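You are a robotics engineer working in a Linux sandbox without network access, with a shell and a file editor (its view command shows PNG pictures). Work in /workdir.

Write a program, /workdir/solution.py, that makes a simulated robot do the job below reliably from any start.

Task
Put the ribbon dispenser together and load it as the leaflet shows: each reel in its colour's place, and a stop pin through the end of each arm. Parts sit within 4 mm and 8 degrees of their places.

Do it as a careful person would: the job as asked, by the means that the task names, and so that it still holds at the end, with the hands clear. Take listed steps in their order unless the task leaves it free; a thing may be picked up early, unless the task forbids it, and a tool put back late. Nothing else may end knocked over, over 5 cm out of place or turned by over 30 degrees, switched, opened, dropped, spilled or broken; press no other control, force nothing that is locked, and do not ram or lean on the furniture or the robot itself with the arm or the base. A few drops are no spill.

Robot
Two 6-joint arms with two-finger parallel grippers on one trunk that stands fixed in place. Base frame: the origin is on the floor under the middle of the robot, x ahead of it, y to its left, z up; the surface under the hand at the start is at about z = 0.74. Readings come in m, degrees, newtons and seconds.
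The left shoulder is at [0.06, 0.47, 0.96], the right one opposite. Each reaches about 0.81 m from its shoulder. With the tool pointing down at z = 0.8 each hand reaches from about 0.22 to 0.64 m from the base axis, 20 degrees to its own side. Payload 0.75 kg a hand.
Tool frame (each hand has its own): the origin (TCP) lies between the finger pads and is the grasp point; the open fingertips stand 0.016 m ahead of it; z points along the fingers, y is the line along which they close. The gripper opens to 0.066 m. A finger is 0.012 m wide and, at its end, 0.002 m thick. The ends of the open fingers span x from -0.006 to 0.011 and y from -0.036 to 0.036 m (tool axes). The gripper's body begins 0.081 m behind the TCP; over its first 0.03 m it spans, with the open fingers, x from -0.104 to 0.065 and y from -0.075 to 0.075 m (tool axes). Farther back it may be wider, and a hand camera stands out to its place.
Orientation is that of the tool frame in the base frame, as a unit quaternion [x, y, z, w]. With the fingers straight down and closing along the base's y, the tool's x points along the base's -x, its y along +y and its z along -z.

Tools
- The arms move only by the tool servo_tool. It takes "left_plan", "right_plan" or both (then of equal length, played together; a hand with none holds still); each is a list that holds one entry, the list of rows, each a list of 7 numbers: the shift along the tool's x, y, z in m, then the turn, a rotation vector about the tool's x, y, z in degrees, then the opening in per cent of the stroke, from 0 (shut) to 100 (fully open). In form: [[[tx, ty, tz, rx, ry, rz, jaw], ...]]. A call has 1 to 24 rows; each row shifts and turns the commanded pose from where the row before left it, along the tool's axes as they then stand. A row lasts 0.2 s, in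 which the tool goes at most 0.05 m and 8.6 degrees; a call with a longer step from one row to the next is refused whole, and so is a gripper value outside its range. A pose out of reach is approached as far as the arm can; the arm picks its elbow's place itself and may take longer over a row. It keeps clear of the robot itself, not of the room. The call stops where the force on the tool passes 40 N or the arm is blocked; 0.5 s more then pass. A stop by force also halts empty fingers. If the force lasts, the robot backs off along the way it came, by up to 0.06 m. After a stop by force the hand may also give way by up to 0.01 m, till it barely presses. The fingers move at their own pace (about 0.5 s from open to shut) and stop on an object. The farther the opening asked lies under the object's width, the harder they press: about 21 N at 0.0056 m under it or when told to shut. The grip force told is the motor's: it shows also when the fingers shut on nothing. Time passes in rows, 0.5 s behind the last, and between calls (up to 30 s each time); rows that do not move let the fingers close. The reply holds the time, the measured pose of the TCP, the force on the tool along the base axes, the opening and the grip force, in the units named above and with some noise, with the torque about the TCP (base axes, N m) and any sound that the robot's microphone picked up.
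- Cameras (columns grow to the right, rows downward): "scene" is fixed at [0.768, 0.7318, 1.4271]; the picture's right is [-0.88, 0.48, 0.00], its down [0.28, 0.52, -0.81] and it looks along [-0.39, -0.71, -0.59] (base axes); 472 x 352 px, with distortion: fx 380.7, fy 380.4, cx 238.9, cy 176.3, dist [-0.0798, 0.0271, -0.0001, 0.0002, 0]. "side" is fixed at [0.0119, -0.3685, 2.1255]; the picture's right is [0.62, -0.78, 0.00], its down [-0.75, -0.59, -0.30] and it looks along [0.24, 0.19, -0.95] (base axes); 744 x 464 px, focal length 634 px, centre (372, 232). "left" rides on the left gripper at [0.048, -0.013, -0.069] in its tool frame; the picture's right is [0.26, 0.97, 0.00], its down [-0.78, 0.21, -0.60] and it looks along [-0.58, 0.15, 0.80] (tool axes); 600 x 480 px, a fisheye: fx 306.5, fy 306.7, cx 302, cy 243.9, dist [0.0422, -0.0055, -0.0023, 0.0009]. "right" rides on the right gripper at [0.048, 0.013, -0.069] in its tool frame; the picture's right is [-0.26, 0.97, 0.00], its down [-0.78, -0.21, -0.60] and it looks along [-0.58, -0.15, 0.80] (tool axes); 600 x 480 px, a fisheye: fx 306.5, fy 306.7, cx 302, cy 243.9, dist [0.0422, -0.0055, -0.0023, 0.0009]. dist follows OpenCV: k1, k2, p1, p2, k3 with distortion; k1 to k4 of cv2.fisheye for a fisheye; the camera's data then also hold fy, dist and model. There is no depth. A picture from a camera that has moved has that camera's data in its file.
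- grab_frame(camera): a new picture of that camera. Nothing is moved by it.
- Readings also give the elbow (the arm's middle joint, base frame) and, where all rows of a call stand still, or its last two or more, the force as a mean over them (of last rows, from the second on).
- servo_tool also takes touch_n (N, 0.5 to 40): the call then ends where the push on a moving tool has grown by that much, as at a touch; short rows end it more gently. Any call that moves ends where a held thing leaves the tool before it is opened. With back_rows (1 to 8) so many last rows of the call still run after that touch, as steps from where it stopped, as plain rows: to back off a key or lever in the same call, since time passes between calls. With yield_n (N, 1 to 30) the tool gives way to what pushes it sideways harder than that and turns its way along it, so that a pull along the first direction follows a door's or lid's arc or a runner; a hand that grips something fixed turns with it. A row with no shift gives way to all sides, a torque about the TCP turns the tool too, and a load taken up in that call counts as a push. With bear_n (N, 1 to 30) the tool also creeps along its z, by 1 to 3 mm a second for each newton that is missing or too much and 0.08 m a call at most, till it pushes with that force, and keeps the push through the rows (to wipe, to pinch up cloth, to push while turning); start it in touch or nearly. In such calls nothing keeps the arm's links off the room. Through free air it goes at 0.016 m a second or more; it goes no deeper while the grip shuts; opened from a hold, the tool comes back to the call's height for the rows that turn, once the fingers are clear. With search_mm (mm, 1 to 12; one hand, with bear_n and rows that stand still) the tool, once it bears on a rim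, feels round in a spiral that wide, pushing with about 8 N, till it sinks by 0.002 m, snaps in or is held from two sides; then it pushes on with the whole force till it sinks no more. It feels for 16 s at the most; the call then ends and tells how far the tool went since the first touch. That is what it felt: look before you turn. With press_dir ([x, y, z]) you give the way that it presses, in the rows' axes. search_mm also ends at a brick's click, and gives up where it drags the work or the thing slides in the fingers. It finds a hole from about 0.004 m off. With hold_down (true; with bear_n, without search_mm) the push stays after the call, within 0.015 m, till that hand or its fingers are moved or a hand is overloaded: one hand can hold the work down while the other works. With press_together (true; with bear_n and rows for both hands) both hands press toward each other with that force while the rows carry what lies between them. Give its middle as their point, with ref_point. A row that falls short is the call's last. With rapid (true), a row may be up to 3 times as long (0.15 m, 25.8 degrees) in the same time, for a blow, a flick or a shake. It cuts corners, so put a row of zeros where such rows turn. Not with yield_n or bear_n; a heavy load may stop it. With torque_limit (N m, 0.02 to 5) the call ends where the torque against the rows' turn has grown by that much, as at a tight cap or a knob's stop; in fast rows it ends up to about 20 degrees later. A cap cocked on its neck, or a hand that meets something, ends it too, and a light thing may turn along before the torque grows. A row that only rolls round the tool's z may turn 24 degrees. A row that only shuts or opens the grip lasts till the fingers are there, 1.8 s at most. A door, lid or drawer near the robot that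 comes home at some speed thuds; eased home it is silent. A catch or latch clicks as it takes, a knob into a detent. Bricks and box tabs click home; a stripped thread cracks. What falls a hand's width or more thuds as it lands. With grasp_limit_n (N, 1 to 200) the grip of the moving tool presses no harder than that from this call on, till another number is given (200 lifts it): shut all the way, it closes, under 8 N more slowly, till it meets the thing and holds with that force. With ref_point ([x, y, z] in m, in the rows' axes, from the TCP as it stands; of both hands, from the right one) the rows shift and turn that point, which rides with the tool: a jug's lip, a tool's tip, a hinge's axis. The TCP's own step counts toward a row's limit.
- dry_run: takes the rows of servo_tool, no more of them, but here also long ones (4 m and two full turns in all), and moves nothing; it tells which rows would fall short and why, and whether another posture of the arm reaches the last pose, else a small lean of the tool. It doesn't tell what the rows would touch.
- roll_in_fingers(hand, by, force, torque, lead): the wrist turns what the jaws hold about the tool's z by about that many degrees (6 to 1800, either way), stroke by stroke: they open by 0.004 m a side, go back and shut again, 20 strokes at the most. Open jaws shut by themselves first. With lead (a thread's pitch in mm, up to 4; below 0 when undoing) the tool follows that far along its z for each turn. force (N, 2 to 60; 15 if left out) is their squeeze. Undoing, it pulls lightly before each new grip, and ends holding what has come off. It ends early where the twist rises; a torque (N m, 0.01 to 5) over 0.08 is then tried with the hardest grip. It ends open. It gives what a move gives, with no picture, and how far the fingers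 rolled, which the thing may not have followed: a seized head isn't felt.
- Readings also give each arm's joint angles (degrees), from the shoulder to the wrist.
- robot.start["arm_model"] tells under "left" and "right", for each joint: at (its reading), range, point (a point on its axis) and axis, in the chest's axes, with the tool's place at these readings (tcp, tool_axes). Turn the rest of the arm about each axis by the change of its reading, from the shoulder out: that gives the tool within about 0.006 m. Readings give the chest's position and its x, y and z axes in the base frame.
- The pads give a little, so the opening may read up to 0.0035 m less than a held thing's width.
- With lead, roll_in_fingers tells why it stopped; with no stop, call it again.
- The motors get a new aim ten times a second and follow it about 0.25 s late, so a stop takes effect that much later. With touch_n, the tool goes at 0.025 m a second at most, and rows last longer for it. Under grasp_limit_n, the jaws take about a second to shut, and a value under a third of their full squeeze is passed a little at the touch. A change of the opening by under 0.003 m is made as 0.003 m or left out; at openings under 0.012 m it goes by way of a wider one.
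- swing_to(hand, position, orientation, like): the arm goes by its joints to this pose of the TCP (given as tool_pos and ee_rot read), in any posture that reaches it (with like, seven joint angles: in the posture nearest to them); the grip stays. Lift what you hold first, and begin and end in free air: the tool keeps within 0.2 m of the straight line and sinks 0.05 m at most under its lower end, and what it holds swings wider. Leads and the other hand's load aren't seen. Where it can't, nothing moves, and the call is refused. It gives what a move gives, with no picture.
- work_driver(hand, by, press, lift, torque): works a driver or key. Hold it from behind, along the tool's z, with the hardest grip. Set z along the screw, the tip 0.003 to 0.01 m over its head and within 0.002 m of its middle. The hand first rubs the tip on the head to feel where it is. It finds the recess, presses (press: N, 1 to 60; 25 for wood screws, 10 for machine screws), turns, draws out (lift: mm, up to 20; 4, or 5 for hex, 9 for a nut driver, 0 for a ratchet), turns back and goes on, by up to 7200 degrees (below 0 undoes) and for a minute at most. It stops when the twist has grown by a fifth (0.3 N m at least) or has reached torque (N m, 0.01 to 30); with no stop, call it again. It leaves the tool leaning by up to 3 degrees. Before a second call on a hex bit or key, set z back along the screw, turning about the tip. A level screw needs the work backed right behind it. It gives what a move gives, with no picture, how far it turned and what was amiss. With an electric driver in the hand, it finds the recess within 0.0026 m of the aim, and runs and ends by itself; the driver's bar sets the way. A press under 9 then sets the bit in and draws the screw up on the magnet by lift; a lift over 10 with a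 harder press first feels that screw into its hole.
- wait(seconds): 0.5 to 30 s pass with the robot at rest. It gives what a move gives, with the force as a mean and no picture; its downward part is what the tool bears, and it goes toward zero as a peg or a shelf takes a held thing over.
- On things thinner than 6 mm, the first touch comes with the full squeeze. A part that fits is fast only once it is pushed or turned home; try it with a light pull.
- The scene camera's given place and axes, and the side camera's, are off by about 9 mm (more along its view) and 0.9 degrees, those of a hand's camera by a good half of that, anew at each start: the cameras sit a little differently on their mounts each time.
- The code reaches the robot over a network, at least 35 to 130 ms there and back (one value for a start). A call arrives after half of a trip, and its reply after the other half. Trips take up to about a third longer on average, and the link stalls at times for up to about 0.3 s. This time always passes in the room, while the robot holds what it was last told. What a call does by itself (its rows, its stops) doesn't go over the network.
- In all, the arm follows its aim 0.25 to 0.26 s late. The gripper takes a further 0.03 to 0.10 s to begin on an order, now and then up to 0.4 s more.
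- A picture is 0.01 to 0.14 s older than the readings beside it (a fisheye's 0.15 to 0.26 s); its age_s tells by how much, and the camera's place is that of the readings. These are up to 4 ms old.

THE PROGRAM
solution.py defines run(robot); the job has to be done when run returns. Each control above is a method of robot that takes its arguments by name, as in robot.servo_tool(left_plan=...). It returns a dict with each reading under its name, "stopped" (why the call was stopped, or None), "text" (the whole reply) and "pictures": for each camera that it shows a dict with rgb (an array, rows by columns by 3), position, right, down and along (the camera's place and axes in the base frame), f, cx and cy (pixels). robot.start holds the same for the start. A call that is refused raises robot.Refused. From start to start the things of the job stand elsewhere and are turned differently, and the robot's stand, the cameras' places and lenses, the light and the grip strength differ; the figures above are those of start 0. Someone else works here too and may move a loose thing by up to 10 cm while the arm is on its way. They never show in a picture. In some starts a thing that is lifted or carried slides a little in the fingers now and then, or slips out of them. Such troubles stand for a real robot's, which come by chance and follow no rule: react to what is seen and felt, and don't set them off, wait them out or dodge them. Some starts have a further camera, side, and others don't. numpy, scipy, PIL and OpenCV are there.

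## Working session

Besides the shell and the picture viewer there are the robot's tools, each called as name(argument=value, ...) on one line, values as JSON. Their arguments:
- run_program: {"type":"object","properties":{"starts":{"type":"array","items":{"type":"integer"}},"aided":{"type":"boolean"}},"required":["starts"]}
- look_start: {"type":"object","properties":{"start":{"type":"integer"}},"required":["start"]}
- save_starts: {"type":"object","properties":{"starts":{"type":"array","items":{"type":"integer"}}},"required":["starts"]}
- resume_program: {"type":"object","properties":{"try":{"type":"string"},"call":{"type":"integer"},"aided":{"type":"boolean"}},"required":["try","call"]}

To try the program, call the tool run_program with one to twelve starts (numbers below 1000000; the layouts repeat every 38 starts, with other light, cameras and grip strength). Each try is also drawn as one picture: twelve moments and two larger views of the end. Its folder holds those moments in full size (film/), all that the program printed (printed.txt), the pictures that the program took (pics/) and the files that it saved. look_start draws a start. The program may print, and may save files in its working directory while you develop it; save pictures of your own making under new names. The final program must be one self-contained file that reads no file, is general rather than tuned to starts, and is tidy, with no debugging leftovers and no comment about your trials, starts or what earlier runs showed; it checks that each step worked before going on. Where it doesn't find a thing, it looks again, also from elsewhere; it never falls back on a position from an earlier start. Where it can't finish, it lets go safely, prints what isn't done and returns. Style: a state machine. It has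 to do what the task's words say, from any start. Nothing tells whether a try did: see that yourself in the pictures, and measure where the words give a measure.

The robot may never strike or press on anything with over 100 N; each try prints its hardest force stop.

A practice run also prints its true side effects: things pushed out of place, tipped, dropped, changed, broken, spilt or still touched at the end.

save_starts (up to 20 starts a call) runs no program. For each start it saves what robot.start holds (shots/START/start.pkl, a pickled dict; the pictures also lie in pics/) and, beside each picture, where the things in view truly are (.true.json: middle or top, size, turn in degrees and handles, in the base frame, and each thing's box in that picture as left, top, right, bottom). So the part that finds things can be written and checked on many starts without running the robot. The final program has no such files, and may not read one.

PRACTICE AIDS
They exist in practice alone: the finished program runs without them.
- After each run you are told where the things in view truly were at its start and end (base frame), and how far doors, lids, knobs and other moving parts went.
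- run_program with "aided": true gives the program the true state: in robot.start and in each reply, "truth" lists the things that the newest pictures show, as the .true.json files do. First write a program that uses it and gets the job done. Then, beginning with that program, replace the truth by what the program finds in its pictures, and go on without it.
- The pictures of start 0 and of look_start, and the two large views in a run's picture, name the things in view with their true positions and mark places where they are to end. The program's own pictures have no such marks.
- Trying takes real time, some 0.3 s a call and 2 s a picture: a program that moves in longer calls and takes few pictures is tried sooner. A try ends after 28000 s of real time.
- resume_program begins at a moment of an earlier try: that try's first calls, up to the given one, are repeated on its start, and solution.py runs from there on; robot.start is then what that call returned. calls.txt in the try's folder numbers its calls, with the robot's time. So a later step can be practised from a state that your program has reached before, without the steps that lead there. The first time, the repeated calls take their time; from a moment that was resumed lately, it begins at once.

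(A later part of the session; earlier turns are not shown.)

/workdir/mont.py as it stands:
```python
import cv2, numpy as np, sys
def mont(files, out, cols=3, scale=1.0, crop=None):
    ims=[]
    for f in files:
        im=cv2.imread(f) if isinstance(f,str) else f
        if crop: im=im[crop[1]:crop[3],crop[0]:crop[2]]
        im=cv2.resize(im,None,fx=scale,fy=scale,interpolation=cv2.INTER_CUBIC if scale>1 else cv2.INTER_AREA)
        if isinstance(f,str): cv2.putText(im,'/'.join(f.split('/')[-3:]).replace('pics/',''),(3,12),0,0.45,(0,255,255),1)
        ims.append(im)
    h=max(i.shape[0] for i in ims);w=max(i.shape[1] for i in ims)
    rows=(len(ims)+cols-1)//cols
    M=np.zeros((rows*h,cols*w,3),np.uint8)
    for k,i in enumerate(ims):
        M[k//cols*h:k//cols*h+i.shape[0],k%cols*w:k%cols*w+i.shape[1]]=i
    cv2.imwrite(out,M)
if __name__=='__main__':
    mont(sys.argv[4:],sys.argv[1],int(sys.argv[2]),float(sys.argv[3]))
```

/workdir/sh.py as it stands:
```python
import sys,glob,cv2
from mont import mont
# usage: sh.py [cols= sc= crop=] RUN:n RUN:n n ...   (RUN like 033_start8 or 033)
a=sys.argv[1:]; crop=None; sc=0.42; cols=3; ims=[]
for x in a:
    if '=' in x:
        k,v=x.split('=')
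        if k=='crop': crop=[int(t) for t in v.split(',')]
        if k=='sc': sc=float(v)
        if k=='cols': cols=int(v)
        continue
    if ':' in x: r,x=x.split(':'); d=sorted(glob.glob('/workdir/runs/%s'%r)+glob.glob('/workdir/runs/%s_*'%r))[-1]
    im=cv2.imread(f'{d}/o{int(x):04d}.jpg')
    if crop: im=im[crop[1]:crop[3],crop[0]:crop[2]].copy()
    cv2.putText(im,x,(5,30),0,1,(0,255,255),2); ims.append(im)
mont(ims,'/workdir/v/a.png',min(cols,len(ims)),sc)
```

```bash
cd /workdir && grep -vE "^    (trim|lined)" runs/049_start233/log.txt | awk '/STATE place_foot/{f=1} f' | cut -c1-190 | head -70
```

```text
STATE place_foot 0 at call 33, t=65.7, cpu=14
   [34] 71.3 servo l n=24  p=[0.47, 0.0843, 0.8902] F=[-7.5, 6.2, -0.6] w=0.0401  
   [35] 73.2 servo l n=7  p=[0.462, 0.0269, 0.817] F=[-7.2, 8.3, 0.9] w=0.0401  
  view 37 l foot:1.00/20/13 upright:1.00/11/1
   [38] 75.7 servo l n=3  p=[0.4609, 0.0257, 0.797] F=[0.7, -0.6, 1.5] w=0.0401  
   [39] 76.7 servo l n=2  p=[0.4561, 0.0252, 0.7913] F=[-6.5, 7.2, 1.7] w=0.0401  
TROUBLE place_foot 0 the left hand is blocked
   [40] 78.2 servo l n=5  p=[0.4561, 0.0251, 0.8194] F=[2.7, -1.2, -3.2] w=0.0401  
STATE place_foot 0 at call 41, t=79.3, cpu=15
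   [42] 80.5 servo l n=3  p=[0.4604, 0.023, 0.8166] F=[-8.1, 7.8, 0.3] w=0.0401  
  view 44 l foot:1.00/18/2 upright:1.00/10/0
   [45] 82.8 servo l n=3  p=[0.4582, 0.0243, 0.7956] F=[0.5, 0.0, 3.0] w=0.0401  
   [46] 83.8 servo l n=2  p=[0.4583, 0.0247, 0.7916] F=[-8.0, 8.0, 0.8] w=0.0401  
   [47] 84.8 servo l n=2  p=[0.462, 0.0228, 0.7993] F=[9.0, -9.0, -2.0] w=0.0401  
   [48] 85.8 servo l n=2  p=[0.4589, 0.0238, 0.7947] F=[-3.6, 2.4, 1.3] w=0.0401  
   [49] 87.3 servo l n=5  p=[0.4597, 0.0222, 0.7791] F=[-7.1, 7.0, 1.0] w=0.0401  
   [50] 91.3 servo l n=17  p=[0.3537, 0.0034, 0.7767] F=[5.6, -5.6, -2.1] w=0.0398  
   [51] 93.3 servo l n=7  p=[0.3543, 0.0029, 0.8149] F=[1.7, -1.2, -2.4] w=0.0401  
   [52] 94.7 servo l n=4  p=[0.3546, 0.0025, 0.8658] F=[0.2, 0.3, -2.8] w=0.066  
STATE place_foot 0 at call 55, t=97.2, cpu=16
STATE take_upright 0 at call 56, t=98.2, cpu=16
  view 54 l foot:1.00/25/13 blue:1.00/29/2 pink:1.00/29/1 red:0.98/14/1
   [57] 104.1 servo l n=24  p=[0.5944, 0.3085, 0.9395] F=[5.4, -0.9, -1.6] w=0.066  
   [58] 106.3 servo l n=8  p=[0.6103, 0.3582, 0.9007] F=[0.7, -1.2, 1.9] w=0.066  
TROUBLE take_upright 0 the upright does not show where it should be
  view 60 l upright:0.07/30/1 upright:0.10/29/1 upright:0.13/44/12 upright:0.23/45/21 foot:1.00/3/5
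   [61] 109.3 servo l n=1  p=[0.6072, 0.3576, 0.8986] F=[6.1, -0.6, -1.9] w=0.066  
STATE search 0 at call 62, t=110.4, cpu=17
   [63] 113.9 servo l n=14  p=[0.5961, 0.3462, 0.9822] F=[7.8, -1.0, 1.1] w=0.066  
  view 65 l upright:0.07/54/1 upright:0.13/53/1 upright:0.20/54/7 upright:0.09/32/9
   [66] 118.3 servo l n=6  p=[0.561, 0.3034, 0.9751] F=[8.1, -1.4, 0.5] w=0.066  
  view 68 l upright:0.08/56/1 upright:0.17/57/5 upright:0.16/56/3 upright:0.23/53/8 foot:0.37/4/0
   [69] 125.9 servo l n=24  p=[0.6052, 0.2899, 0.9539] F=[8.2, -2.8, 0.4] w=0.066  
   [70] 126.9 servo l n=2  p=[0.6065, 0.2891, 0.9541] F=[7.8, -2.3, 0.5] w=0.066  
  view 72 l upright:0.09/30/2 upright:0.12/29/9 upright:0.19/29/7 upright:0.26/28/4 foot:1.00/4/1 pink:1.00/31/1 blue:0.92/25/0 red:1.00/30/1 cream:1.00/7/0
   [73] 138.6 servo l n=24  p=[0.566, 0.4375, 0.9709] F=[1.0, -0.5, -2.0] w=0.066  
   [74] 140.2 servo l n=5  p=[0.5588, 0.4514, 0.979] F=[2.1, -0.4, -2.1] w=0.066  
  view 76 l upright:0.13/46/1 upright:0.15/46/0 upright:0.23/46/8 upright:0.25/43/11
   [77] 150.4 servo l n=12  p=[0.6527, 0.465, 0.9726] F=[-6.9, -0.9, -0.9] w=0.066  
  view 79 l upright:0.00/11/0 upright:0.00/11/0 upright:0.22/12/15 upright:0.18/12/6
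   [80] 160.9 servo l n=17  p=[0.45, 0.3028, 0.9754] F=[6.2, -2.0, 0.4] w=0.066  
  view 82 l upright:0.24/38/8 upright:0.29/38/7 upright:0.28/43/8 upright:0.32/38/12 foot:1.00/25/7 pink:1.00/22/10 yellow:0.88/9/1 upright:0.61/4/10 upright:0.46/6/11 upright:0.50/4/0
   [83] 170.6 servo l n=8  p=[0.4468, 0.4504, 0.974] F=[5.6, 0.9, 0.1] w=0.066  
  view 85 l upright:0.11/26/9 upright:0.16/27/7 upright:0.16/25/8 upright:0.61/16/27 yellow:1.00/13/0 pink:0.85/13/3 upright:0.38/5/7
   [86] 181.0 servo l n=19  p=[0.5655, 0.1718, 0.9738] F=[-9.0, 5.6, -2.5] w=0.066  
  view 88 l upright:0.06/21/1 upright:0.17/28/32 upright:0.20/28/22 upright:0.32/29/10 upright:0.12/41/3 upright:0.00/22/0
   [89] 192.9 servo l n=24  p=[0.5999, 0.1541, 0.9493] F=[4.0, -2.2, 1.4] w=0.066  
   [90] 195.1 servo l n=8  p=[0.6073, 0.1457, 0.9505] F=[-9.7, 6.5, -2.2] w=0.066  
  view 92 l upright:0.28/12/2 upright:0.26/13/3 upright:0.28/12/2 foot:0.95/8/2 pink:1.00/30/0 blue:0.97/29/0 red:1.00/23/1
   [93] 206.7 servo l n=24  p=[0.4565, 0.1467, 0.9797] F=[7.5, -4.8, -0.2] w=0.066  
   [94] 207.5 servo l n=1  p=[0.4543, 0.1471, 0.9804] F=[8.0, -4.4, 2.1] w=0.066  
  view 96 l upright:0.22/28/4 upright:0.24/28/4 upright:0.19/29/3 upright:0.23/29/2 foot:1.00/26/1 purple:0.99/30/0 upright:0.49/16/4 upright:0.42/21/7 upright:0.32/53/2 upright:0.31/12/1
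   [97] 219.1 servo l n=12  p=[0.3428, 0.3012, 0.9767] F=[4.2, -2.5, 0.1] w=0.066  
  view 99 l upright:0.44/20/13 upright:0.44/20/13 upright:0.44/20/12 upright:0.44/20/7 foot:1.00/7/1 red:1.00/17/3 blue:1.00/24/1 pink:1.00/31/1 cream:0.81/10/0 yellow:0.91/32/2 upright:0.39
   [100] 227.9 servo l n=8  p=[0.3407, 0.4507, 0.9745] F=[4.0, -1.3, 1.7] w=0.066  
  view 102 l upright:0.49/26/19 upright:0.49/26/19 upright:0.49/26/17 upright:0.17/15/8 cream:1.00/22/1 red:1.00/25/2 yellow:1.00/31/1 blue:0.99/26/1 pink:0.94/31/1 upright:0.32/54/6 upright
   [103] 239.9 servo l n=14  p=[0.3491, 0.1477, 0.9785] F=[-2.7, 4.6, -0.4] w=0.066  
  view 105 l upright:0.39/18/3 upright:0.41/18/3 upright:0.41/19/2 upright:0.39/18/1 foot:1.00/25/2 pink:0.90/30/1 upright:0.28/20/13 upright:0.27/10/2
   [106] 251.5 servo l n=14  p=[0.249, 0.413, 1.0489] F=[3.5, -0.8, 2.0] w=0.066  
   [107] 257.0 servo r n=24  p=[0.487, -0.1492, 0.989] F=[-5.9, -5.4, -1.7] w=0.066  
   [108] 259.2 servo r n=8  p=[0.4974, -0.062, 0.9474] F=[-4.2, -6.0, -0.1] w=0.066  
STATE place_foot 0 at call 111, t=261.9, cpu=88
STATE take_upright 0 at call 112, t=262.9, cpu=88
  view 110 r upright:0.75/7/11 upright:0.70/7/9 foot:1.00/18/3 brown:0.99/22/6 purple:0.97/32/1 teal:1.00/10/1 pink:1.00/25/2 blue:0.96/22/1
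   [113] 269.0 servo r n=24  p=[0.3313, -0.3784, 1.0565] F=[3.6, 2.2, 1.9] w=0.066  
   [114] 271.3 servo r n=9  p=[0.25, -0.4242, 1.0493] F=[4.2, 0.8, 1.7] w=0.066  
   [115] 276.5 servo l n=23  p=[0.5822, 0.3667, 0.9021] F=[-8.2, 0.2, 0.5] w=0.066  
TROUBLE take_upright 0 the upright does not show where it should be
  view 117 l upright:0.14/28/3 upright:0.15/28/1 upright:0.19/27/0 upright:0.20/32/2 pink:1.00/28/4 blue:0.93/5/0
   [118] 279.6 servo l n=1  p=[0.5827, 0.367, 0.9023] F=[-7.2, 0.5, 0.6] w=0.066  
```

View /workdir/runs/049_start233/film.png

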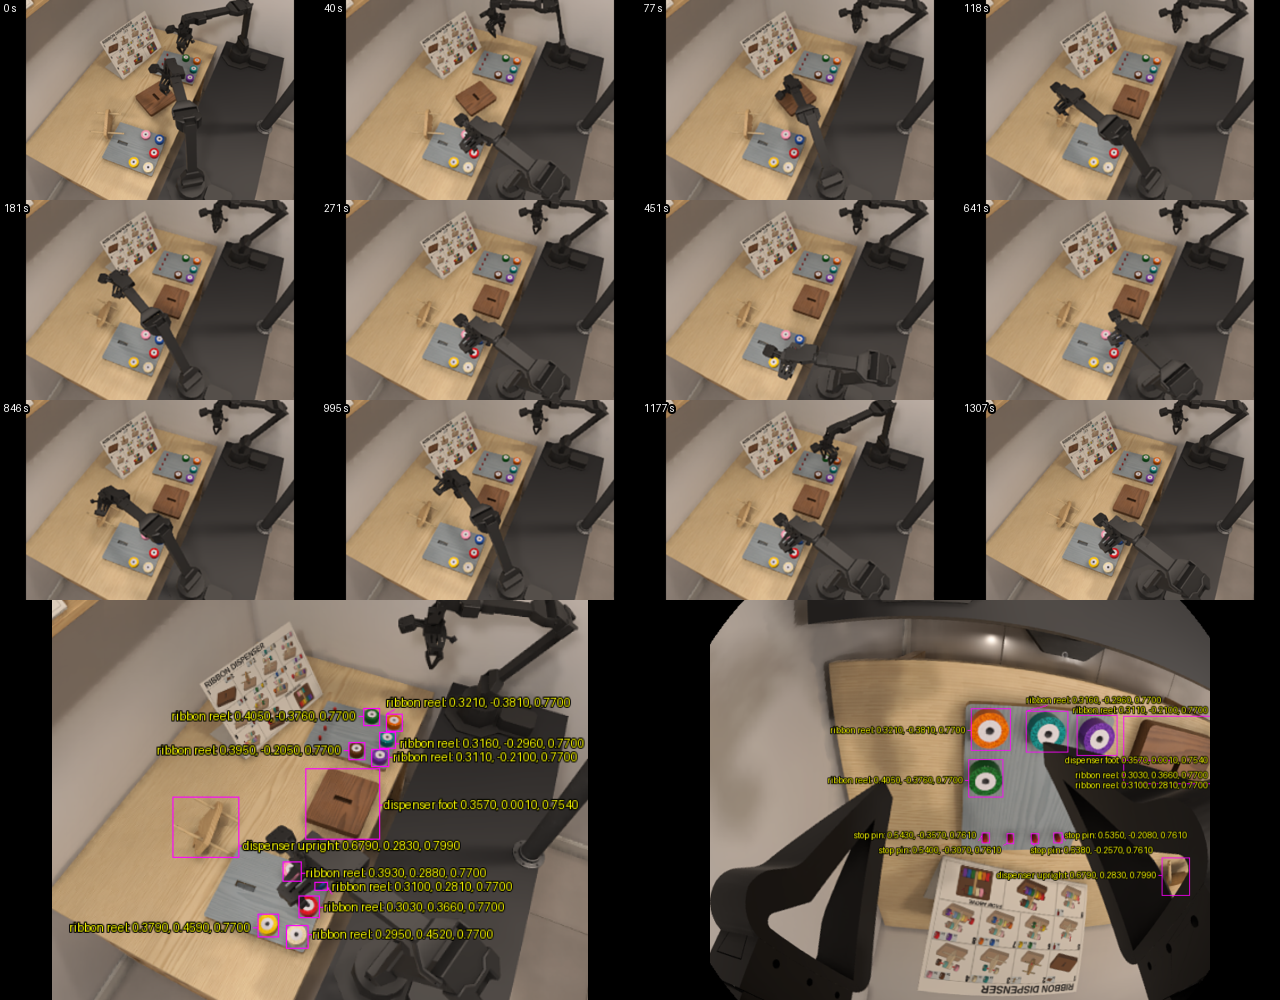

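```bash
cd /workdir && python3 sh.py cols=3 sc=0.4 049_start233:37 44 54 60 65 68 && cat runs/049_start233/calls.txt | sed -n 54,64p | cut -c1-120; ls runs/049_start233/film
```

```text
54 95.7 s grab_frame
55 97.2 s wait
56 98.2 s wait
57 104.1 s servo_tool
58 106.3 s servo_tool
59 107.3 s wait
60 107.4 s grab_frame
61 109.3 s servo_tool
62 110.4 s wait
63 113.9 s servo_tool
64 114.9 s wait
00_0s.png
01_40s.png
02_77s.png
03_118s.png
04_181s.png
05_271s.png
06_451s.png
07_641s.png
08_846s.png
09_995s.png
10_1177s.png
11_1307s.png
```

View /workdir/v/a.png

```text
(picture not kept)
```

```bash
cd /workdir && cat src/e_finding.py
```

```text
# ---------------------------------------------------------------- finding things

# Each ribbon's red, green and blue as shares of those of the white hub beside it.
RIBBONS = {'red': (0.98, 0.16, 0.20), 'orange': (1.02, 0.51, 0.06), 'yellow': (1.05, 0.94, 0.24),
           'green': (0.16, 0.52, 0.21), 'blue': (0.20, 0.42, 0.81), 'purple': (0.53, 0.27, 0.77),
           'pink': (1.07, 0.72, 0.84), 'cream': (1.03, 1.00, 0.85), 'teal': (0.12, 0.63, 0.62),
           'brown': (0.46, 0.28, 0.14)}
PINS = ['first pin', 'second pin', 'third pin', 'fourth pin']


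class Chart:
    """A view redrawn as the map of a level plane: rows run along x, columns along y."""
    ORIGIN, SIZE = np.array([0.14, -0.66]), np.array([0.72, 1.32])

    def __init__(self, world, view, level, step):
        self.step, camera = step, world.pose(world.camera[view.hand])
        x, y = np.meshgrid(*(start + np.arange(0, size, step) for start, size in zip(self.ORIGIN, self.SIZE)),
                           indexing='ij')
        self.sights = apply(inverse(camera), np.dstack([x, y, np.full_like(x, level)])).astype(np.float32)
        pixels = view.project(self.sights)
        self.rgb = view.sample(view.rgb, pixels).astype(np.float32) + 1
        coarse = self.sights[::3, ::3]
        hidden = world.screens(view.hand, parts=False).hide(coarse.reshape(-1, 3)).reshape(coarse.shape[:2])
        self.seen = view.inside(pixels) & ~hidden.repeat(3, 0).repeat(3, 1)[:x.shape[0], :x.shape[1]]
        self.seen &= np.hypot(x - camera[0, 3], y - camera[1, 3]) < 1.4 * (camera[2, 3] - level)

    def mean(self, image, inner, outer):
        """The mean of an image over a ring about each place."""
        n = int(outer / self.step)
        r = np.hypot(*np.mgrid[-n:n + 1, -n:n + 1]) * self.step
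        mask = ((r >= inner) & (r <= outer)).astype(np.float32)
        return cv2.filter2D(image.astype(np.float32), -1, mask / mask.sum())

    def peaks(self, score, least, apart):
        """The cells where a score is over least and the highest within a distance, best first."""
        top = (score > least) & (score == ndimage.maximum_filter(score, int(2 * apart / self.step) + 1))
        return [tuple(cell) for cell in np.argwhere(top)[np.argsort(-score[top])]]


def spot_reels(world, view):
    """Lines of sight to white hubs with a dark bore."""
    chart = Chart(world, view, BOARD_TOP + REEL_WIDTH, 0.002)
    white = chart.rgb.min(2)
    hub, square, bright, seen = (chart.mean(image, 0.007, 0.011)
                                 for image in (white, white ** 2, chart.rgb.max(2), chart.seen))
    score = 1 - (chart.mean(white, 0, 0.003) + 2 * np.sqrt(np.abs(square - hub ** 2)) + bright - hub) / hub
    return [chart.sights[cell] for cell in chart.peaks(score * (seen > 0.99), 0.05, 0.02)[:14]]


def spot_pins(world, view):
    """Lines of sight to small red spots."""
    chart = Chart(world, view, BOARD_TOP + PIN_HEAD / 2, 0.002)
    red = (chart.rgb[..., 0] > 2 * chart.rgb[..., 1:].max(2)) & (chart.rgb[..., 0] > 40)
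    score = chart.mean(red, 0, 0.008) - 3 * chart.mean(red, 0.018, 0.03)
    return [chart.sights[cell] for cell in chart.peaks(score * (chart.mean(chart.seen, 0, 0.03) > 0.8), 0.25, 0.02)[:10]]


def brownness(red, green, blue):
    return np.where((red - green > 0.24) & (red - green < 0.6) & (red - blue > 0.5), 1, -0.6)


def blueness(red, green, blue):
    return np.clip((blue - red + 0.06) / 0.12, -1, 1)


def spot_slabs(world, views, whites, shape, level, vote):
    """The poses in which a slab's outline best parts the votes of several views for its colour from those against."""
    votes, count = 0.0, 0.01
    for view in views:
        world.begin(view)
        chart = Chart(world, view, level, 0.005)
        shades = np.log(chart.rgb / whites.get(view.hand, 255)).transpose(2, 0, 1)
        seen = chart.seen & (shades.max(0) > -1.5)
        votes, count = votes + seen * vote(*shades), count + seen
    grid = np.dstack([*np.mgrid[-45:46, -45:46] * chart.step, np.zeros((91, 91))])
    yaws, scores = rad(np.arange(-90, 90, 2)), []
    for yaw in yaws:
        beyond = (np.abs(apply(turn(-Z * yaw), grid)[..., :2]) - shape.half).max(2)
        inside, around = beyond < 0, (beyond >= 0) & (beyond < 0.025)
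        stencil = (0.65 * inside / inside.sum() - 0.35 * around / around.sum()).astype(np.float32)
        scores.append(cv2.filter2D((votes / count).astype(np.float32), -1, stencil, borderType=cv2.BORDER_CONSTANT))
    scores = np.array(scores)
    return [standing(*(chart.ORIGIN + chart.step * np.array([i, j])), level, yaws[scores[:, i, j].argmax()])
            for i, j in chart.peaks(scores.max(0), 0.3, 0.15)]


def spot_upright(world, views, white):
    """Likely places (x, y, yaw) of the standing upright, from its edges in several views at once."""
    lines = [straight([-0.9 * end, y + s * ROD_RADIUS, z], [0.9 * end, y + s * ROD_RADIUS, z], 6, Z, Z)
             for y, z, _, end in RODS.values() for s in (1, -1)]
    for x in (-PLATE_HALF, PLATE_HALF):
        lines += [straight([x, -0.058, 0.0645], [x, 0.032, 0.1075], 5, Z, Z),
                  straight([x, 0.072, 0.02], [x, 0.072, 0.09], 3, Z, Z),
                  straight([x, -0.072, 0.01], [x, -0.072, 0.04], 2, Z, Z)]
    samples, sheets = np.vstack(lines).astype(np.float32), []
    for view in views:
        red, green, blue = np.log((cv2.blur(view.rgb, (3, 3)) + 1.0) / white).transpose(2, 0, 1)
        wood = ((red - blue > 0.2) & (red - green < 0.3) & (red > -1.3)).astype(np.uint8)
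        shown = cv2.erode((red > -1.3).astype(np.uint8), np.ones((9, 9))) * view.inside(np.indices(view.size).T)
        back = inverse(world.tool_at(view.hand, view.joints) @ world.camera[view.hand].pose).astype(np.float32)
        sheets.append((view, back, shown, shown * cv2.dilate(wood, np.ones((5, 5)))))

    def merit(places, blur):
        turns = Rotation.from_rotvec(places[:, 2:] * Z).as_matrix().astype(np.float32).transpose(0, 2, 1)
        points = samples[:, :3] @ turns + np.c_[places[:, :2], np.full(len(places), 0.762)][:, None].astype(np.float32)
        tangents, total, count = samples[:, 3:6] @ turns, 0.0, 30.0
        for view, back, shown, gate in sheets:
            direction, v, u = view.cells(apply(back, points), tangents @ back[:3, :3].T)
            total += (view.ridge_maps(UPRIGHT, blur)[direction, v, u] * gate[v, u]).sum(1)
            count += shown[v, u].sum(1)
        return total / count

    places = np.mgrid[0.25:0.78:0.012, -0.05:0.56:0.012, 0:2 * np.pi:rad(10)].reshape(3, -1).T
    for blur, step, kept in ((5, 4, 1500), (3, 2, 300), (2, 1, 60), (1, 0, 60)):
        merits = np.concatenate([merit(batch, blur) for batch in np.array_split(places, len(places) // 4000 + 1)])
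        best = places[np.argsort(-merits)[:kept]]
        places = np.repeat(best, 25, 0) + step * world.random.standard_normal((25 * kept, 3)) * [MM, MM, rad(0.8)]
    distinct = []
    for place in best:
        if all(norm((place - other) * [1, 1, 0.1]) > 0.02 for other in distinct):
            distinct.append(place)
    return distinct[:4]


def reel_shades(view, T, screens):
    """The colours of the ribbon and the hub of a reel at T, or None if too little of its face shows."""
    face, shades = -np.sign(T[:3, 2] @ T[:3, 3]) * REEL_WIDTH / 2 * Z, []
    for radius in (0.022, 0.011):
        points = apply(T, face + radius * spokes(Z, 24))
        pixels = view.project(points)
        pixels = pixels[view.inside(pixels) & ~screens.hide(points)]
        if len(pixels) < 14:
            return None
        shades.append(np.median(view.sample(view.rgb, pixels[None])[0], axis=0) + 1)
    return shades


def ribbon_name(ribbon, hub):
    misses = {name: norm(ribbon / hub - shares) for name, shares in RIBBONS.items()}
    name = min(misses, key=misses.get)
    return name if misses[name] < 0.2 else None


class Scene:
    """The parts of the job: finds them in views and follows them from view to view."""

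    def __init__(self, world):
        self.world, self.named, self.white, self.outcome = world, {}, {}, {}

    def known(self, name):
        return name in self.named and not self.named[name].lost

    def slab_under(self, point):
        """The foot or the board that lies at a place, or None."""
        return next((part for part in self.world.parts if isinstance(part.shape, Slab) and not part.lost
                     and (np.abs(apply(inverse(self.world.pose(part)), point)[:2]) < part.shape.half).all()), None)

    def ground(self, point):
        slab = self.slab_under(point)
        return TABLE if slab is None else self.world.pose(slab)[2, 3]

    def meet(self, view, sight, level):
        """Where a line of sight meets a level."""
        camera = self.world.pose(self.world.camera[view.hand])
        way = camera[:3, :3] @ sight
        return camera[:3, 3] + way * (level - camera[2, 3]) / way[2]

    def candidate(self, view, shape, pose, doubt, flat=True):
        """The fit to a view of a part that may be at about this pose, flat on the ground or not."""
        prior = standing_doubt(shape, 30, 15) if flat else spread(20, np.array([15, 15, 0.1]))
        part = self.world.add(None, None, pose, prior, shape)
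        fit = self.world.fit(view, part, doubt=doubt)
        fit.origin = shape, pose, prior
        self.world.discard(part)
        return fit

    def enrol(self, view, name, fit):
        """Takes a candidate for the known part of its name or, if that can't be there, as its new place."""
        world, part, (shape, pose, prior) = self.world, self.named.get(name), fit.origin
        if part is None:
            part = self.named[name] = world.add(name, None, pose, prior, shape)
        elif not part.lost and (part.parent is not None or world.accept(world.fit(view, part, guess=fit.pose))):
            self.outcome[part] = True
            return
        world.put(part, None, shape.nearest(pose, part.pose), prior)
        self.outcome[part] = world.accept(world.fit(view, part, guess=fit.pose), 0.4)
        part.lost = not self.outcome[part]

    def explained(self, point, shape, distance):
        """Whether a part of this shape that was just seen lies near a point."""
        return any(part.shape is shape and self.outcome.get(part) and norm(self.world.pose(part)[:2, 3] - point[:2]) < distance
                   for part in self.world.parts)

    def name_reel(self, view, T):
        """The name of a reel at T in the camera's frame, if it has one, and the colour of its hub."""
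        shades = reel_shades(view, T, self.world.screens(view.hand, parts=False))
        return (ribbon_name(*shades), shades[1]) if shades else (None, None)

    def find_reels(self, view):
        """Fits a reel to each hub: flat or, if that fits badly and its colour is missing, leaning from an edge."""
        for sight in spot_reels(self.world, view):
            point = self.meet(view, sight, BOARD_TOP + REEL_WIDTH)
            ground = self.ground(point) if all(self.known(hand + ' board') for hand in SIDE) else BOARD_TOP
            pose = shift(self.meet(view, sight, ground + REEL_WIDTH) - REEL_WIDTH / 2 * Z)
            name, _ = self.name_reel(view, inverse(self.world.pose(self.world.camera[view.hand])) @ pose)
            if name is None or self.explained(point, REEL, 0.03):
                continue
            fits = [self.candidate(view, REEL, pose, spread(np.array([2, 2, 1]), 0.3))]
            if fits[0].support < 0.75 and not self.known(name):
                hub = shift(self.meet(view, sight, BOARD_TOP + 0.018))
                tilts = [0 * Z] + [rad(tilt) * heading(k * np.pi / 4) for tilt in (22, 42) for k in range(8)]
                fits += [self.candidate(view, REEL, hub @ turn(tilt) @ shift(-REEL_WIDTH / 2 * Z),
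                                        spread(np.array([3, 3, 6]), np.array([7, 7, 0.1])), False) for tilt in tilts]
            merits = [(fit.support - 0.12 * (k > 0)) * (fit.evidence >= 12) for k, fit in enumerate(fits)]
            if max(merits) > 0.66:
                fit = fits[np.argmax(merits)]
                name, white = self.name_reel(view, fit.pose)
                if name is not None:
                    self.white[view.hand] = white
                    self.enrol(view, name, fit)

    def find_foot(self, views):
        """Fits the foot, either way round, to each view where its colour shows, and takes the best fit."""
        world, trials = self.world, []
        for pose in spot_slabs(world, views, self.white, FOOT, FOOT_TOP, brownness)[:2]:
            for view, yaw in itertools.product(views, (0, np.pi / 2)):
                world.begin(view)
                doubt = spread(np.array([8, 8, 1]), np.array([0.3, 0.3, 3]))
                trials.append((view, self.candidate(view, FOOT, pose @ turn(Z * yaw), doubt)))
        trials = [(view, fit) for view, fit in trials if fit.support > 0.75 and fit.evidence > 11]
        if trials:
            best, fit = max(trials, key=lambda trial: (trial[1].support - 0.6) * trial[1].evidence)
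            world.begin(best)
            self.enrol(best, 'foot', fit)
            for view in views:
                if view is not best and self.known('foot'):
                    world.begin(view)
                    world.observe(view, self.named['foot'], 0.72)

    def find_boards(self, views):
        for pose in spot_slabs(self.world, views, self.white, BOARD, BOARD_TOP, blueness):
            name = 'left board' if pose[1, 3] > 0 else 'right board'
            if name not in self.named:
                self.named[name] = self.world.add(name, None, pose, spread(3, 1), BOARD)

    def find_pins(self, view):
        """Looks for the pins that are missing; they stand in the right board."""
        if all(map(self.known, PINS)) or not self.known('right board'):
            return
        for sight in spot_pins(self.world, view):
            point = self.meet(view, sight, BOARD_TOP + PIN_HEAD / 2) - PIN_HEAD / 2 * Z
            taken = any(part.shape in (PIN, REEL) and not part.lost and
                        norm(self.world.pose(part)[:3, 3] - point) < part.shape.radius + 0.005 for part in self.world.parts)
            names = [name for name in PINS if not self.known(name)]
            if names and not taken and self.slab_under(point) is self.named['right board']:
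                fit = self.candidate(view, PIN, shift(point), spread(np.array([2, 2, 1]), 0.3))
                if fit.support > 0.45 and fit.evidence >= 10:
                    self.enrol(view, names[0], fit)

    def find_upright(self, views):
        """Looks for the upright in several views of one camera; it stands on the table or in a board's slot."""
        world, white = self.world, self.white.get(views[0].hand)
        for x, y, yaw in spot_upright(world, views, white) if white is not None else ():
            level = TABLE + TENON_DEPTH + (0.004 if self.ground([x, y, 0]) > TABLE else 0)
            part = world.add('upright', None, standing(x, y, level, yaw), standing_doubt(UPRIGHT, 3, 2), UPRIGHT)
            votes = []
            for view in views:
                world.begin(view)
                votes.append(world.observe(view, part))
            if votes.count(True) > max(1, votes.count(False)):
                if 'upright' in self.named:
                    world.discard(self.named['upright'])
                self.named['upright'] = part
                return
            world.discard(part)

    def follow(self, view):
        """Fits the parts near the camera whose places are sure enough not to be mixed up, the foot first."""
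        world, camera = self.world, self.world.camera[view.hand]
        distances = {part: norm(world.pose(part, camera)[:3, 3]) for part in world.parts}
        for part in sorted(distances, key=lambda part: (part.shape is not FOOT, distances[part])):
            if (not part.lost and part.shape is not BOARD and self.outcome.get(part) is None
                    and distances[part] < (0.3 if part.shape is PIN else 0.5)
                    and np.trace(world.doubt(part, camera)[:3, :3]) < 0.011 ** 2):
                self.outcome[part] = world.observe(view, part, 0.72)

    def lock_on(self, view, part):
        """The best fit of a part that may have slid on the table or in the fingers."""
        world, best = self.world, None
        for mm, degrees, cost in ((0.1, 0.1, 0), (1.5, 1.5, 0.1), (5, 5, 0.18), (13, 12, 0.24)):
            slip = sliding(mm, degrees * (not part.shape.round))
            if part.parent is not None:
                into = adjoint(inverse(part.pose))
                slip = into @ spread(mm * np.array([1, 0.15, 1]), degrees * np.array([0.25, 1, 0.25])) @ into.T
            world.loosen(part, slip)
            fit = world.fit(view, part)
            world.loosen(part, -slip)
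            merit = fit.support * (fit.surprise < 20) * (fit.evidence >= 6) - cost
            if best is None or merit > best[0]:
                best = merit, fit, slip
            if best[0] > 0.8 - cost:
                break
        world.loosen(part, best[2])
        return best[1]

    def refit(self, view, part):
        """Fits a part that is needed now. Gives whether it was seen; the foot vouches for the upright in it."""
        world, parent = self.world, part.parent
        if parent not in world.parts:
            self.outcome[part] = world.accept(self.lock_on(view, part))
            return bool(self.outcome[part])
        vouched = parent.shape is FOOT and (self.outcome.get(parent) or self.refit(view, parent))
        self.outcome[part] = world.observe(view, part) or None
        return bool(vouched or self.outcome[part])

    def scan(self, view):
        """Follows what is known in a view, and looks for what is new or has been moved."""
        self.outcome = {}
        self.follow(view)
        self.find_reels(view)
        self.find_pins(view)

    def review(self, views):
        """Looks in several views at once for the large parts that are missing, then for pins."""
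        if not self.known('foot'):
            self.find_foot(views)
        if not all(self.known(hand + ' board') for hand in SIDE):
            self.find_boards(views)
        own = [view for view in views if view.hand == views[0].hand]
        if not self.known('upright') and self.known('left board') and len(own) > 2:
            self.find_upright(own)
        for view in views:
            self.world.begin(view)
            self.find_pins(view)
```

```bash
cd /workdir && grep -vE "^    (trim|lined)" runs/049_start243/log.txt | awk '/STATE take_upright/{f=1} /STATE take_reel/{f=0} f' | cut -c1-170 | head -75; grep TROUBLE runs/049_start243/log.txt | tail -4
```

```text
STATE take_upright 0 at call 51, t=98.1, cpu=18
  view 49 r foot:0.99/25/2 brown:0.87/29/6 purple:0.90/31/1 teal:0.91/22/1 green:0.72/17/1 orange:0.77/17/0
   [52] 103.8 servo r n=24  p=[0.3123, -0.3545, 1.0502] F=[3.8, 2.3, 1.8] w=0.066  
   [53] 106.1 servo r n=9  p=[0.2476, -0.4197, 1.046] F=[2.9, 1.4, 2.2] w=0.066  
   [54] 109.9 servo l n=16  p=[0.6048, 0.2965, 0.9016] F=[-7.9, 3.2, 0.1] w=0.066  
  view 56 l upright:0.82/27/10
   [57] 113.3 servo l n=7  p=[0.6069, 0.2947, 0.8331] F=[0.4, 0.4, 1.8] w=0.066  
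  view 59 l upright:0.84/11/2
   [60] 115.6 servo l n=1 {'grasp_limit_n': 200} p=[0.6062, 0.2947, 0.8313] F=[2.5, 0.0, 6.5] w=0.0175  
   [61] 117.3 servo l n=6  p=[0.6041, 0.295, 0.857] F=[1.6, -0.1, -4.8] w=0.0175  
TROUBLE take_upright 0 the upright does not show where it should be
STATE seat_upright 0 at call 64, t=119.9, cpu=19
  view 63 l upright:0.97/3/1 upright:1.00/2/1 upright:0.94/2/0 upright:0.44/6/2 upright:0.97/3/2
   [65] 126.4 servo l n=24  p=[0.4471, 0.1096, 1.0316] F=[-6.8, 5.6, -4.5] w=0.0175  
   [66] 130.2 servo l n=16  p=[0.3424, -0.0156, 0.902] F=[-5.1, 9.9, -3.2] w=0.0175  
TROUBLE seat_upright 0 the upright does not show where it should be
STATE seat_upright 0 at call 69, t=132.9, cpu=21
  view 68 l upright:0.97/2/1 upright:0.97/2/1 upright:0.94/3/1 upright:0.24/18/14 foot:0.53/8/3 pink:1.00/6/0 blue:0.85/28/0 brown:0.00/4/0 purple:0.75/23/6 red:1.00/4/2 
   [70] 134.1 servo l n=3  p=[0.341, -0.0152, 0.9008] F=[4.6, -7.0, -2.8] w=0.0175  
TROUBLE seat_upright 0 the upright does not show where it should be
STATE seat_upright 0 at call 73, t=136.8, cpu=22
  view 72 l upright:0.29/19/7 upright:0.22/14/7 upright:0.25/27/6 upright:0.37/19/4 foot:0.86/7/1 pink:1.00/4/0 blue:0.86/31/1 brown:0.00/5/0 purple:0.71/23/1 red:1.00/3/
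   [74] 137.8 servo l n=2  p=[0.3408, -0.0155, 0.9056] F=[0.2, 0.0, -4.8] w=0.0175  
TROUBLE seat_upright 0 the upright does not show where it should be
STATE seat_upright 0 at call 77, t=140.4, cpu=22
  view 76 l upright:0.34/18/10 upright:0.19/15/3 upright:0.08/19/4 upright:0.17/27/4 foot:0.89/9/6 pink:1.00/4/1 blue:0.88/31/1 brown:0.00/5/0 purple:0.57/23/0 red:1.00/3
   [78] 141.2 servo l n=1  p=[0.341, -0.0152, 0.9051] F=[6.9, -9.8, -1.5] w=0.0175  
TROUBLE seat_upright 0 the upright does not show where it should be
STATE put_down 0 at call 81, t=143.8, cpu=23
  view 80 l upright:0.13/18/5 upright:0.26/11/11 upright:0.30/22/17 upright:0.33/21/5 foot:0.88/8/3 pink:0.77/4/1 blue:0.91/28/2 brown:0.00/4/0 purple:0.70/23/0 red:1.00/
   [82] 149.7 servo l n=24  p=[0.4361, 0.2113, 0.9049] F=[5.2, -4.3, -2.8] w=0.0175  
   [83] 151.9 servo l n=8  p=[0.4209, 0.2781, 0.8903] F=[5.6, -3.7, -3.9] w=0.0175  
  view 85 l upright:0.26/17/17 upright:0.36/9/2 upright:0.28/13/2 upright:0.27/10/1 foot:0.98/3/1 pink:0.84/32/3
   [86] 156.0 servo l n=10  p=[0.4231, 0.2782, 0.851] F=[0.7, -0.8, 0.5] w=0.0175  
   [87] 157.2 servo l n=1 {'grasp_limit_n': 200} p=[0.4228, 0.2783, 0.8497] F=[0.9, -0.9, 1.8] w=0.0658  
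   [88] 159.5 servo l n=9  p=[0.4242, 0.2784, 0.9015] F=[1.0, -1.2, -3.0] w=0.0658  
STATE place_foot 0 at call 89, t=160.6, cpu=24
STATE take_upright 0 at call 90, t=161.6, cpu=24
   [91] 164.7 servo l n=11  p=[0.4409, 0.2707, 0.915] F=[-6.0, 4.0, -0.3] w=0.0658  
  view 93 l upright:0.96/26/2 foot:1.00/3/1 pink:1.00/20/1 yellow:0.92/20/1 blue:0.92/13/1
   [94] 168.5 servo l n=8  p=[0.4245, 0.2777, 0.8474] F=[0.6, -0.3, 1.5] w=0.0658  
  view 96 l upright:0.85/15/2 pink:0.84/6/0 blue:0.85/11/1
   [97] 170.9 servo l n=1 {'grasp_limit_n': 200} p=[0.424, 0.2776, 0.8468] F=[-0.6, 0.6, 4.8] w=0.0175  
   [98] 172.7 servo l n=6  p=[0.4236, 0.2765, 0.875] F=[0.4, 0.0, -5.2] w=0.0175  
TROUBLE take_upright 0 the upright does not show where it should be
STATE seat_upright 0 at call 101, t=175.6, cpu=26
  view 100 l upright:0.81/6/1 upright:0.88/6/1 upright:0.87/6/0 upright:0.78/6/0 foot:0.84/3/4 upright:0.81/6/1 pink:0.93/14/0 blue:0.92/20/0
   [102] 181.0 servo l n=24  p=[0.3417, -0.0076, 0.9025] F=[-3.3, 7.6, -2.0] w=0.0175  
   [103] 182.2 servo l n=3  p=[0.338, -0.0163, 0.9032] F=[-2.1, 6.0, -2.1] w=0.0175  
TROUBLE seat_upright 0 the upright does not show where it should be
STATE seat_upright 0 at call 106, t=185.1, cpu=27
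  view 105 l upright:0.86/6/0 upright:0.87/6/0 upright:0.89/6/0 upright:0.84/6/0 foot:1.00/5/0 upright:0.86/6/0 pink:0.95/22/1 blue:0.68/9/2 brown:1.00/30/3
   [107] 186.1 servo l n=2  p=[0.3382, -0.0156, 0.902] F=[5.1, -8.7, -2.8] w=0.0175  
TROUBLE seat_upright 0 the upright does not show where it should be
STATE seat_upright 0 at call 110, t=189.1, cpu=28
  view 109 l upright:0.84/6/1 upright:0.85/6/0 upright:0.84/6/0 upright:0.89/6/0 foot:1.00/5/1 upright:0.84/6/1 pink:0.92/26/1 blue:0.68/9/1 brown:1.00/30/2
   [111] 190.1 servo l n=2  p=[0.3375, -0.0175, 0.9057] F=[1.9, -3.9, -5.1] w=0.0175  
TROUBLE seat_upright 0 the upright does not show where it should be
STATE seat_upright 0 at call 114, t=193.0, cpu=28
  view 113 l upright:0.85/6/1 upright:0.84/6/1 upright:0.83/6/0 upright:0.83/6/0 foot:0.72/7/5 upright:0.84/6/1 pink:0.92/24/1 blue:0.68/9/1 brown:1.00/32/1 teal:1.00/6/1
   [115] 194.0 servo l n=2  p=[0.3361, -0.0149, 0.9036] F=[0.8, -1.6, -0.2] w=0.0175  
  view 117 l upright:0.90/6/0 upright:0.86/6/0 upright:0.89/6/0 upright:0.86/6/0 foot:0.96/5/0 pink:0.96/25/1 blue:0.74/9/1 brown:1.00/31/1
   [118] 196.9 servo l n=3  p=[0.3359, -0.0164, 0.8831] F=[0.3, -0.7, 0.4] w=0.0175  
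   [119] 204.9 servo r n=24  p=[0.3356, -0.1691, 0.8955] F=[-3.5, -3.1, 2.0] w=0.066  
   [120] 207.3 servo r n=9  p=[0.3532, -0.0998, 0.8445] F=[-2.6, -2.6, 2.2] w=0.066  
   [121] 209.7 servo l n=9  p=[0.3257, -0.003, 0.8758] F=[3.7, -7.2, -3.6] w=0.0175  
  view 123 r foot:0.91/23/5 upright:0.68/47/5 upright:0.66/47/4 upright:0.65/47/3
   [124] 213.1 servo l n=3  p=[0.3246, -0.0057, 0.8715] F=[0.8, -0.5, 0.4] w=0.0175  
   [125] 214.7 servo l n=5  p=[0.3242, -0.0065, 0.8659] F=[0.3, -0.4, 4.3] w=0.0174  
   [126] 216.2 servo l n=5  p=[0.3223, -0.0013, 0.8643] F=[2.8, -8.8, -3.2] w=0.0174  
== [-0.6  5.8 -3.7] [11.2 -9.  -0.4] [339.47   0.3  -91.68]
  view 128 r foot:0.83/20/2 upright:0.82/51/7
   [129] 220.2 servo l n=10  p=[0.3254, -0.014, 0.8605] F=[-2.7, 6.2, -1.2] w=0.0175  
   [130] 221.8 servo l n=5  p=[0.3179, -0.0149, 0.859] F=[5.4, -7.7, -4.1] w=0.0175  
== [-0.1  1.8 -7.2] [10.9  0.6  0.3] [338.27   2.19 -92.13]
TROUBLE seat_upright 0 the upright does not show where it should be
TROUBLE push_reel 2 the pink does not show where it should be
TROUBLE push_reel 6 the yellow does not show where it should be
TROUBLE thread_reel 9 the upright does not show where it should be
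```

```bash
cd /workdir && python3 sh.py cols=3 sc=0.4 049_start243:56 59 63 68 100 105; grep -vE "^    (trim|lined)" runs/049_start243/log.txt | awk '/STATE thread_reel 9/{f=1} f' | cut -c1-200 | head -40; grep -B8 -A6 "TROUBLE push_reel" runs/049_start243/log.txt | grep -E "view|TROUBLE|home|tried"| cut -c1-200
```

```text
STATE thread_reel 9 at call 606, t=961.1, cpu=96
  view 605 r blue:0.89/24/2 cream:1.00/3/1 pink:0.11/10/0 first pin:0.00/9/0 red:0.94/12/6
   [607] 966.5 servo r n=23  p=[0.2957, -0.1233, 0.8902] F=[3.6, 2.9, -3.3] w=0.0522  
  view 609 r blue:0.89/24/0 foot:0.32/16/1 foot:0.70/10/9 foot:0.67/10/1 foot:0.49/25/3 upright:0.33/27/2 second pin:0.14/18/0 brown:0.23/22/6 green:0.28/17/2 teal:0.28/4/2 upright:0.33/27/2
   [610] 970.7 servo r n=8  p=[0.3066, -0.1033, 0.8453] F=[-7.9, -11.5, 27.3] w=0.0522  
   [611] 972.5 servo r n=8  p=[0.3079, -0.0983, 0.8473] F=[2.3, 4.5, 0.7] w=0.0522 {'stops so far': '1, the hardest at 40 N', 'stopped in row 6 (right hand)': 'the force on the tool passed its limit a
TROUBLE thread_reel 9 the upright does not show where it should be
STATE recover 9 at call 614, t=975.7, cpu=98
  view 613 r blue:0.87/24/1 foot:0.04/14/1 foot:0.44/14/7 foot:0.47/23/11 foot:0.47/23/2 upright:0.18/15/2 green:0.42/4/4 brown:0.51/8/1 upright:0.18/15/2
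PARTS cream [393.  53. 856.]; red [288. 288. 770.]; yellow [294.  54. 811.]; blue [303. -90. 839.]; pink [394.  77. 856.]; brown [392. -16. 856.]; purple [ 298. -235.  770.]; green [293.  10. 811.]; t
offsets [array([ 0.72,  0.04,  0.24, -0.07,  3.24, -1.32]), array([ 1.12, -0.  , -0.3 , -0.89, -0.14,  2.01])]
home? 46.5 49.2
  view 265 l foot:0.92/3/0 foot:0.92/3/0 foot:0.92/3/0 foot:0.92/3/0 upright:0.93/22/1 pink:0.92/24/5 foot:0.92/2/1 cream:0.12/5/0
TROUBLE push_reel 2 the pink does not show where it should be
  view 272 l foot:1.00/7/0 upright:0.55/31/5 pink:1.00/6/1 pink:1.00/6/1
home? 46.5 46.6
home? 21.5 42.7
  view 468 l foot:0.78/8/0 foot:0.83/8/0 upright:0.71/20/2 yellow:0.89/22/4
TROUBLE push_reel 6 the yellow does not show where it should be
  view 475 l foot:0.93/5/0 foot:0.93/5/0 foot:0.93/5/0 foot:0.93/5/0 upright:0.80/18/1 yellow:0.92/4/1 foot:0.93/5/0 yellow:0.92/4/1
home? 21.5 21.4
```

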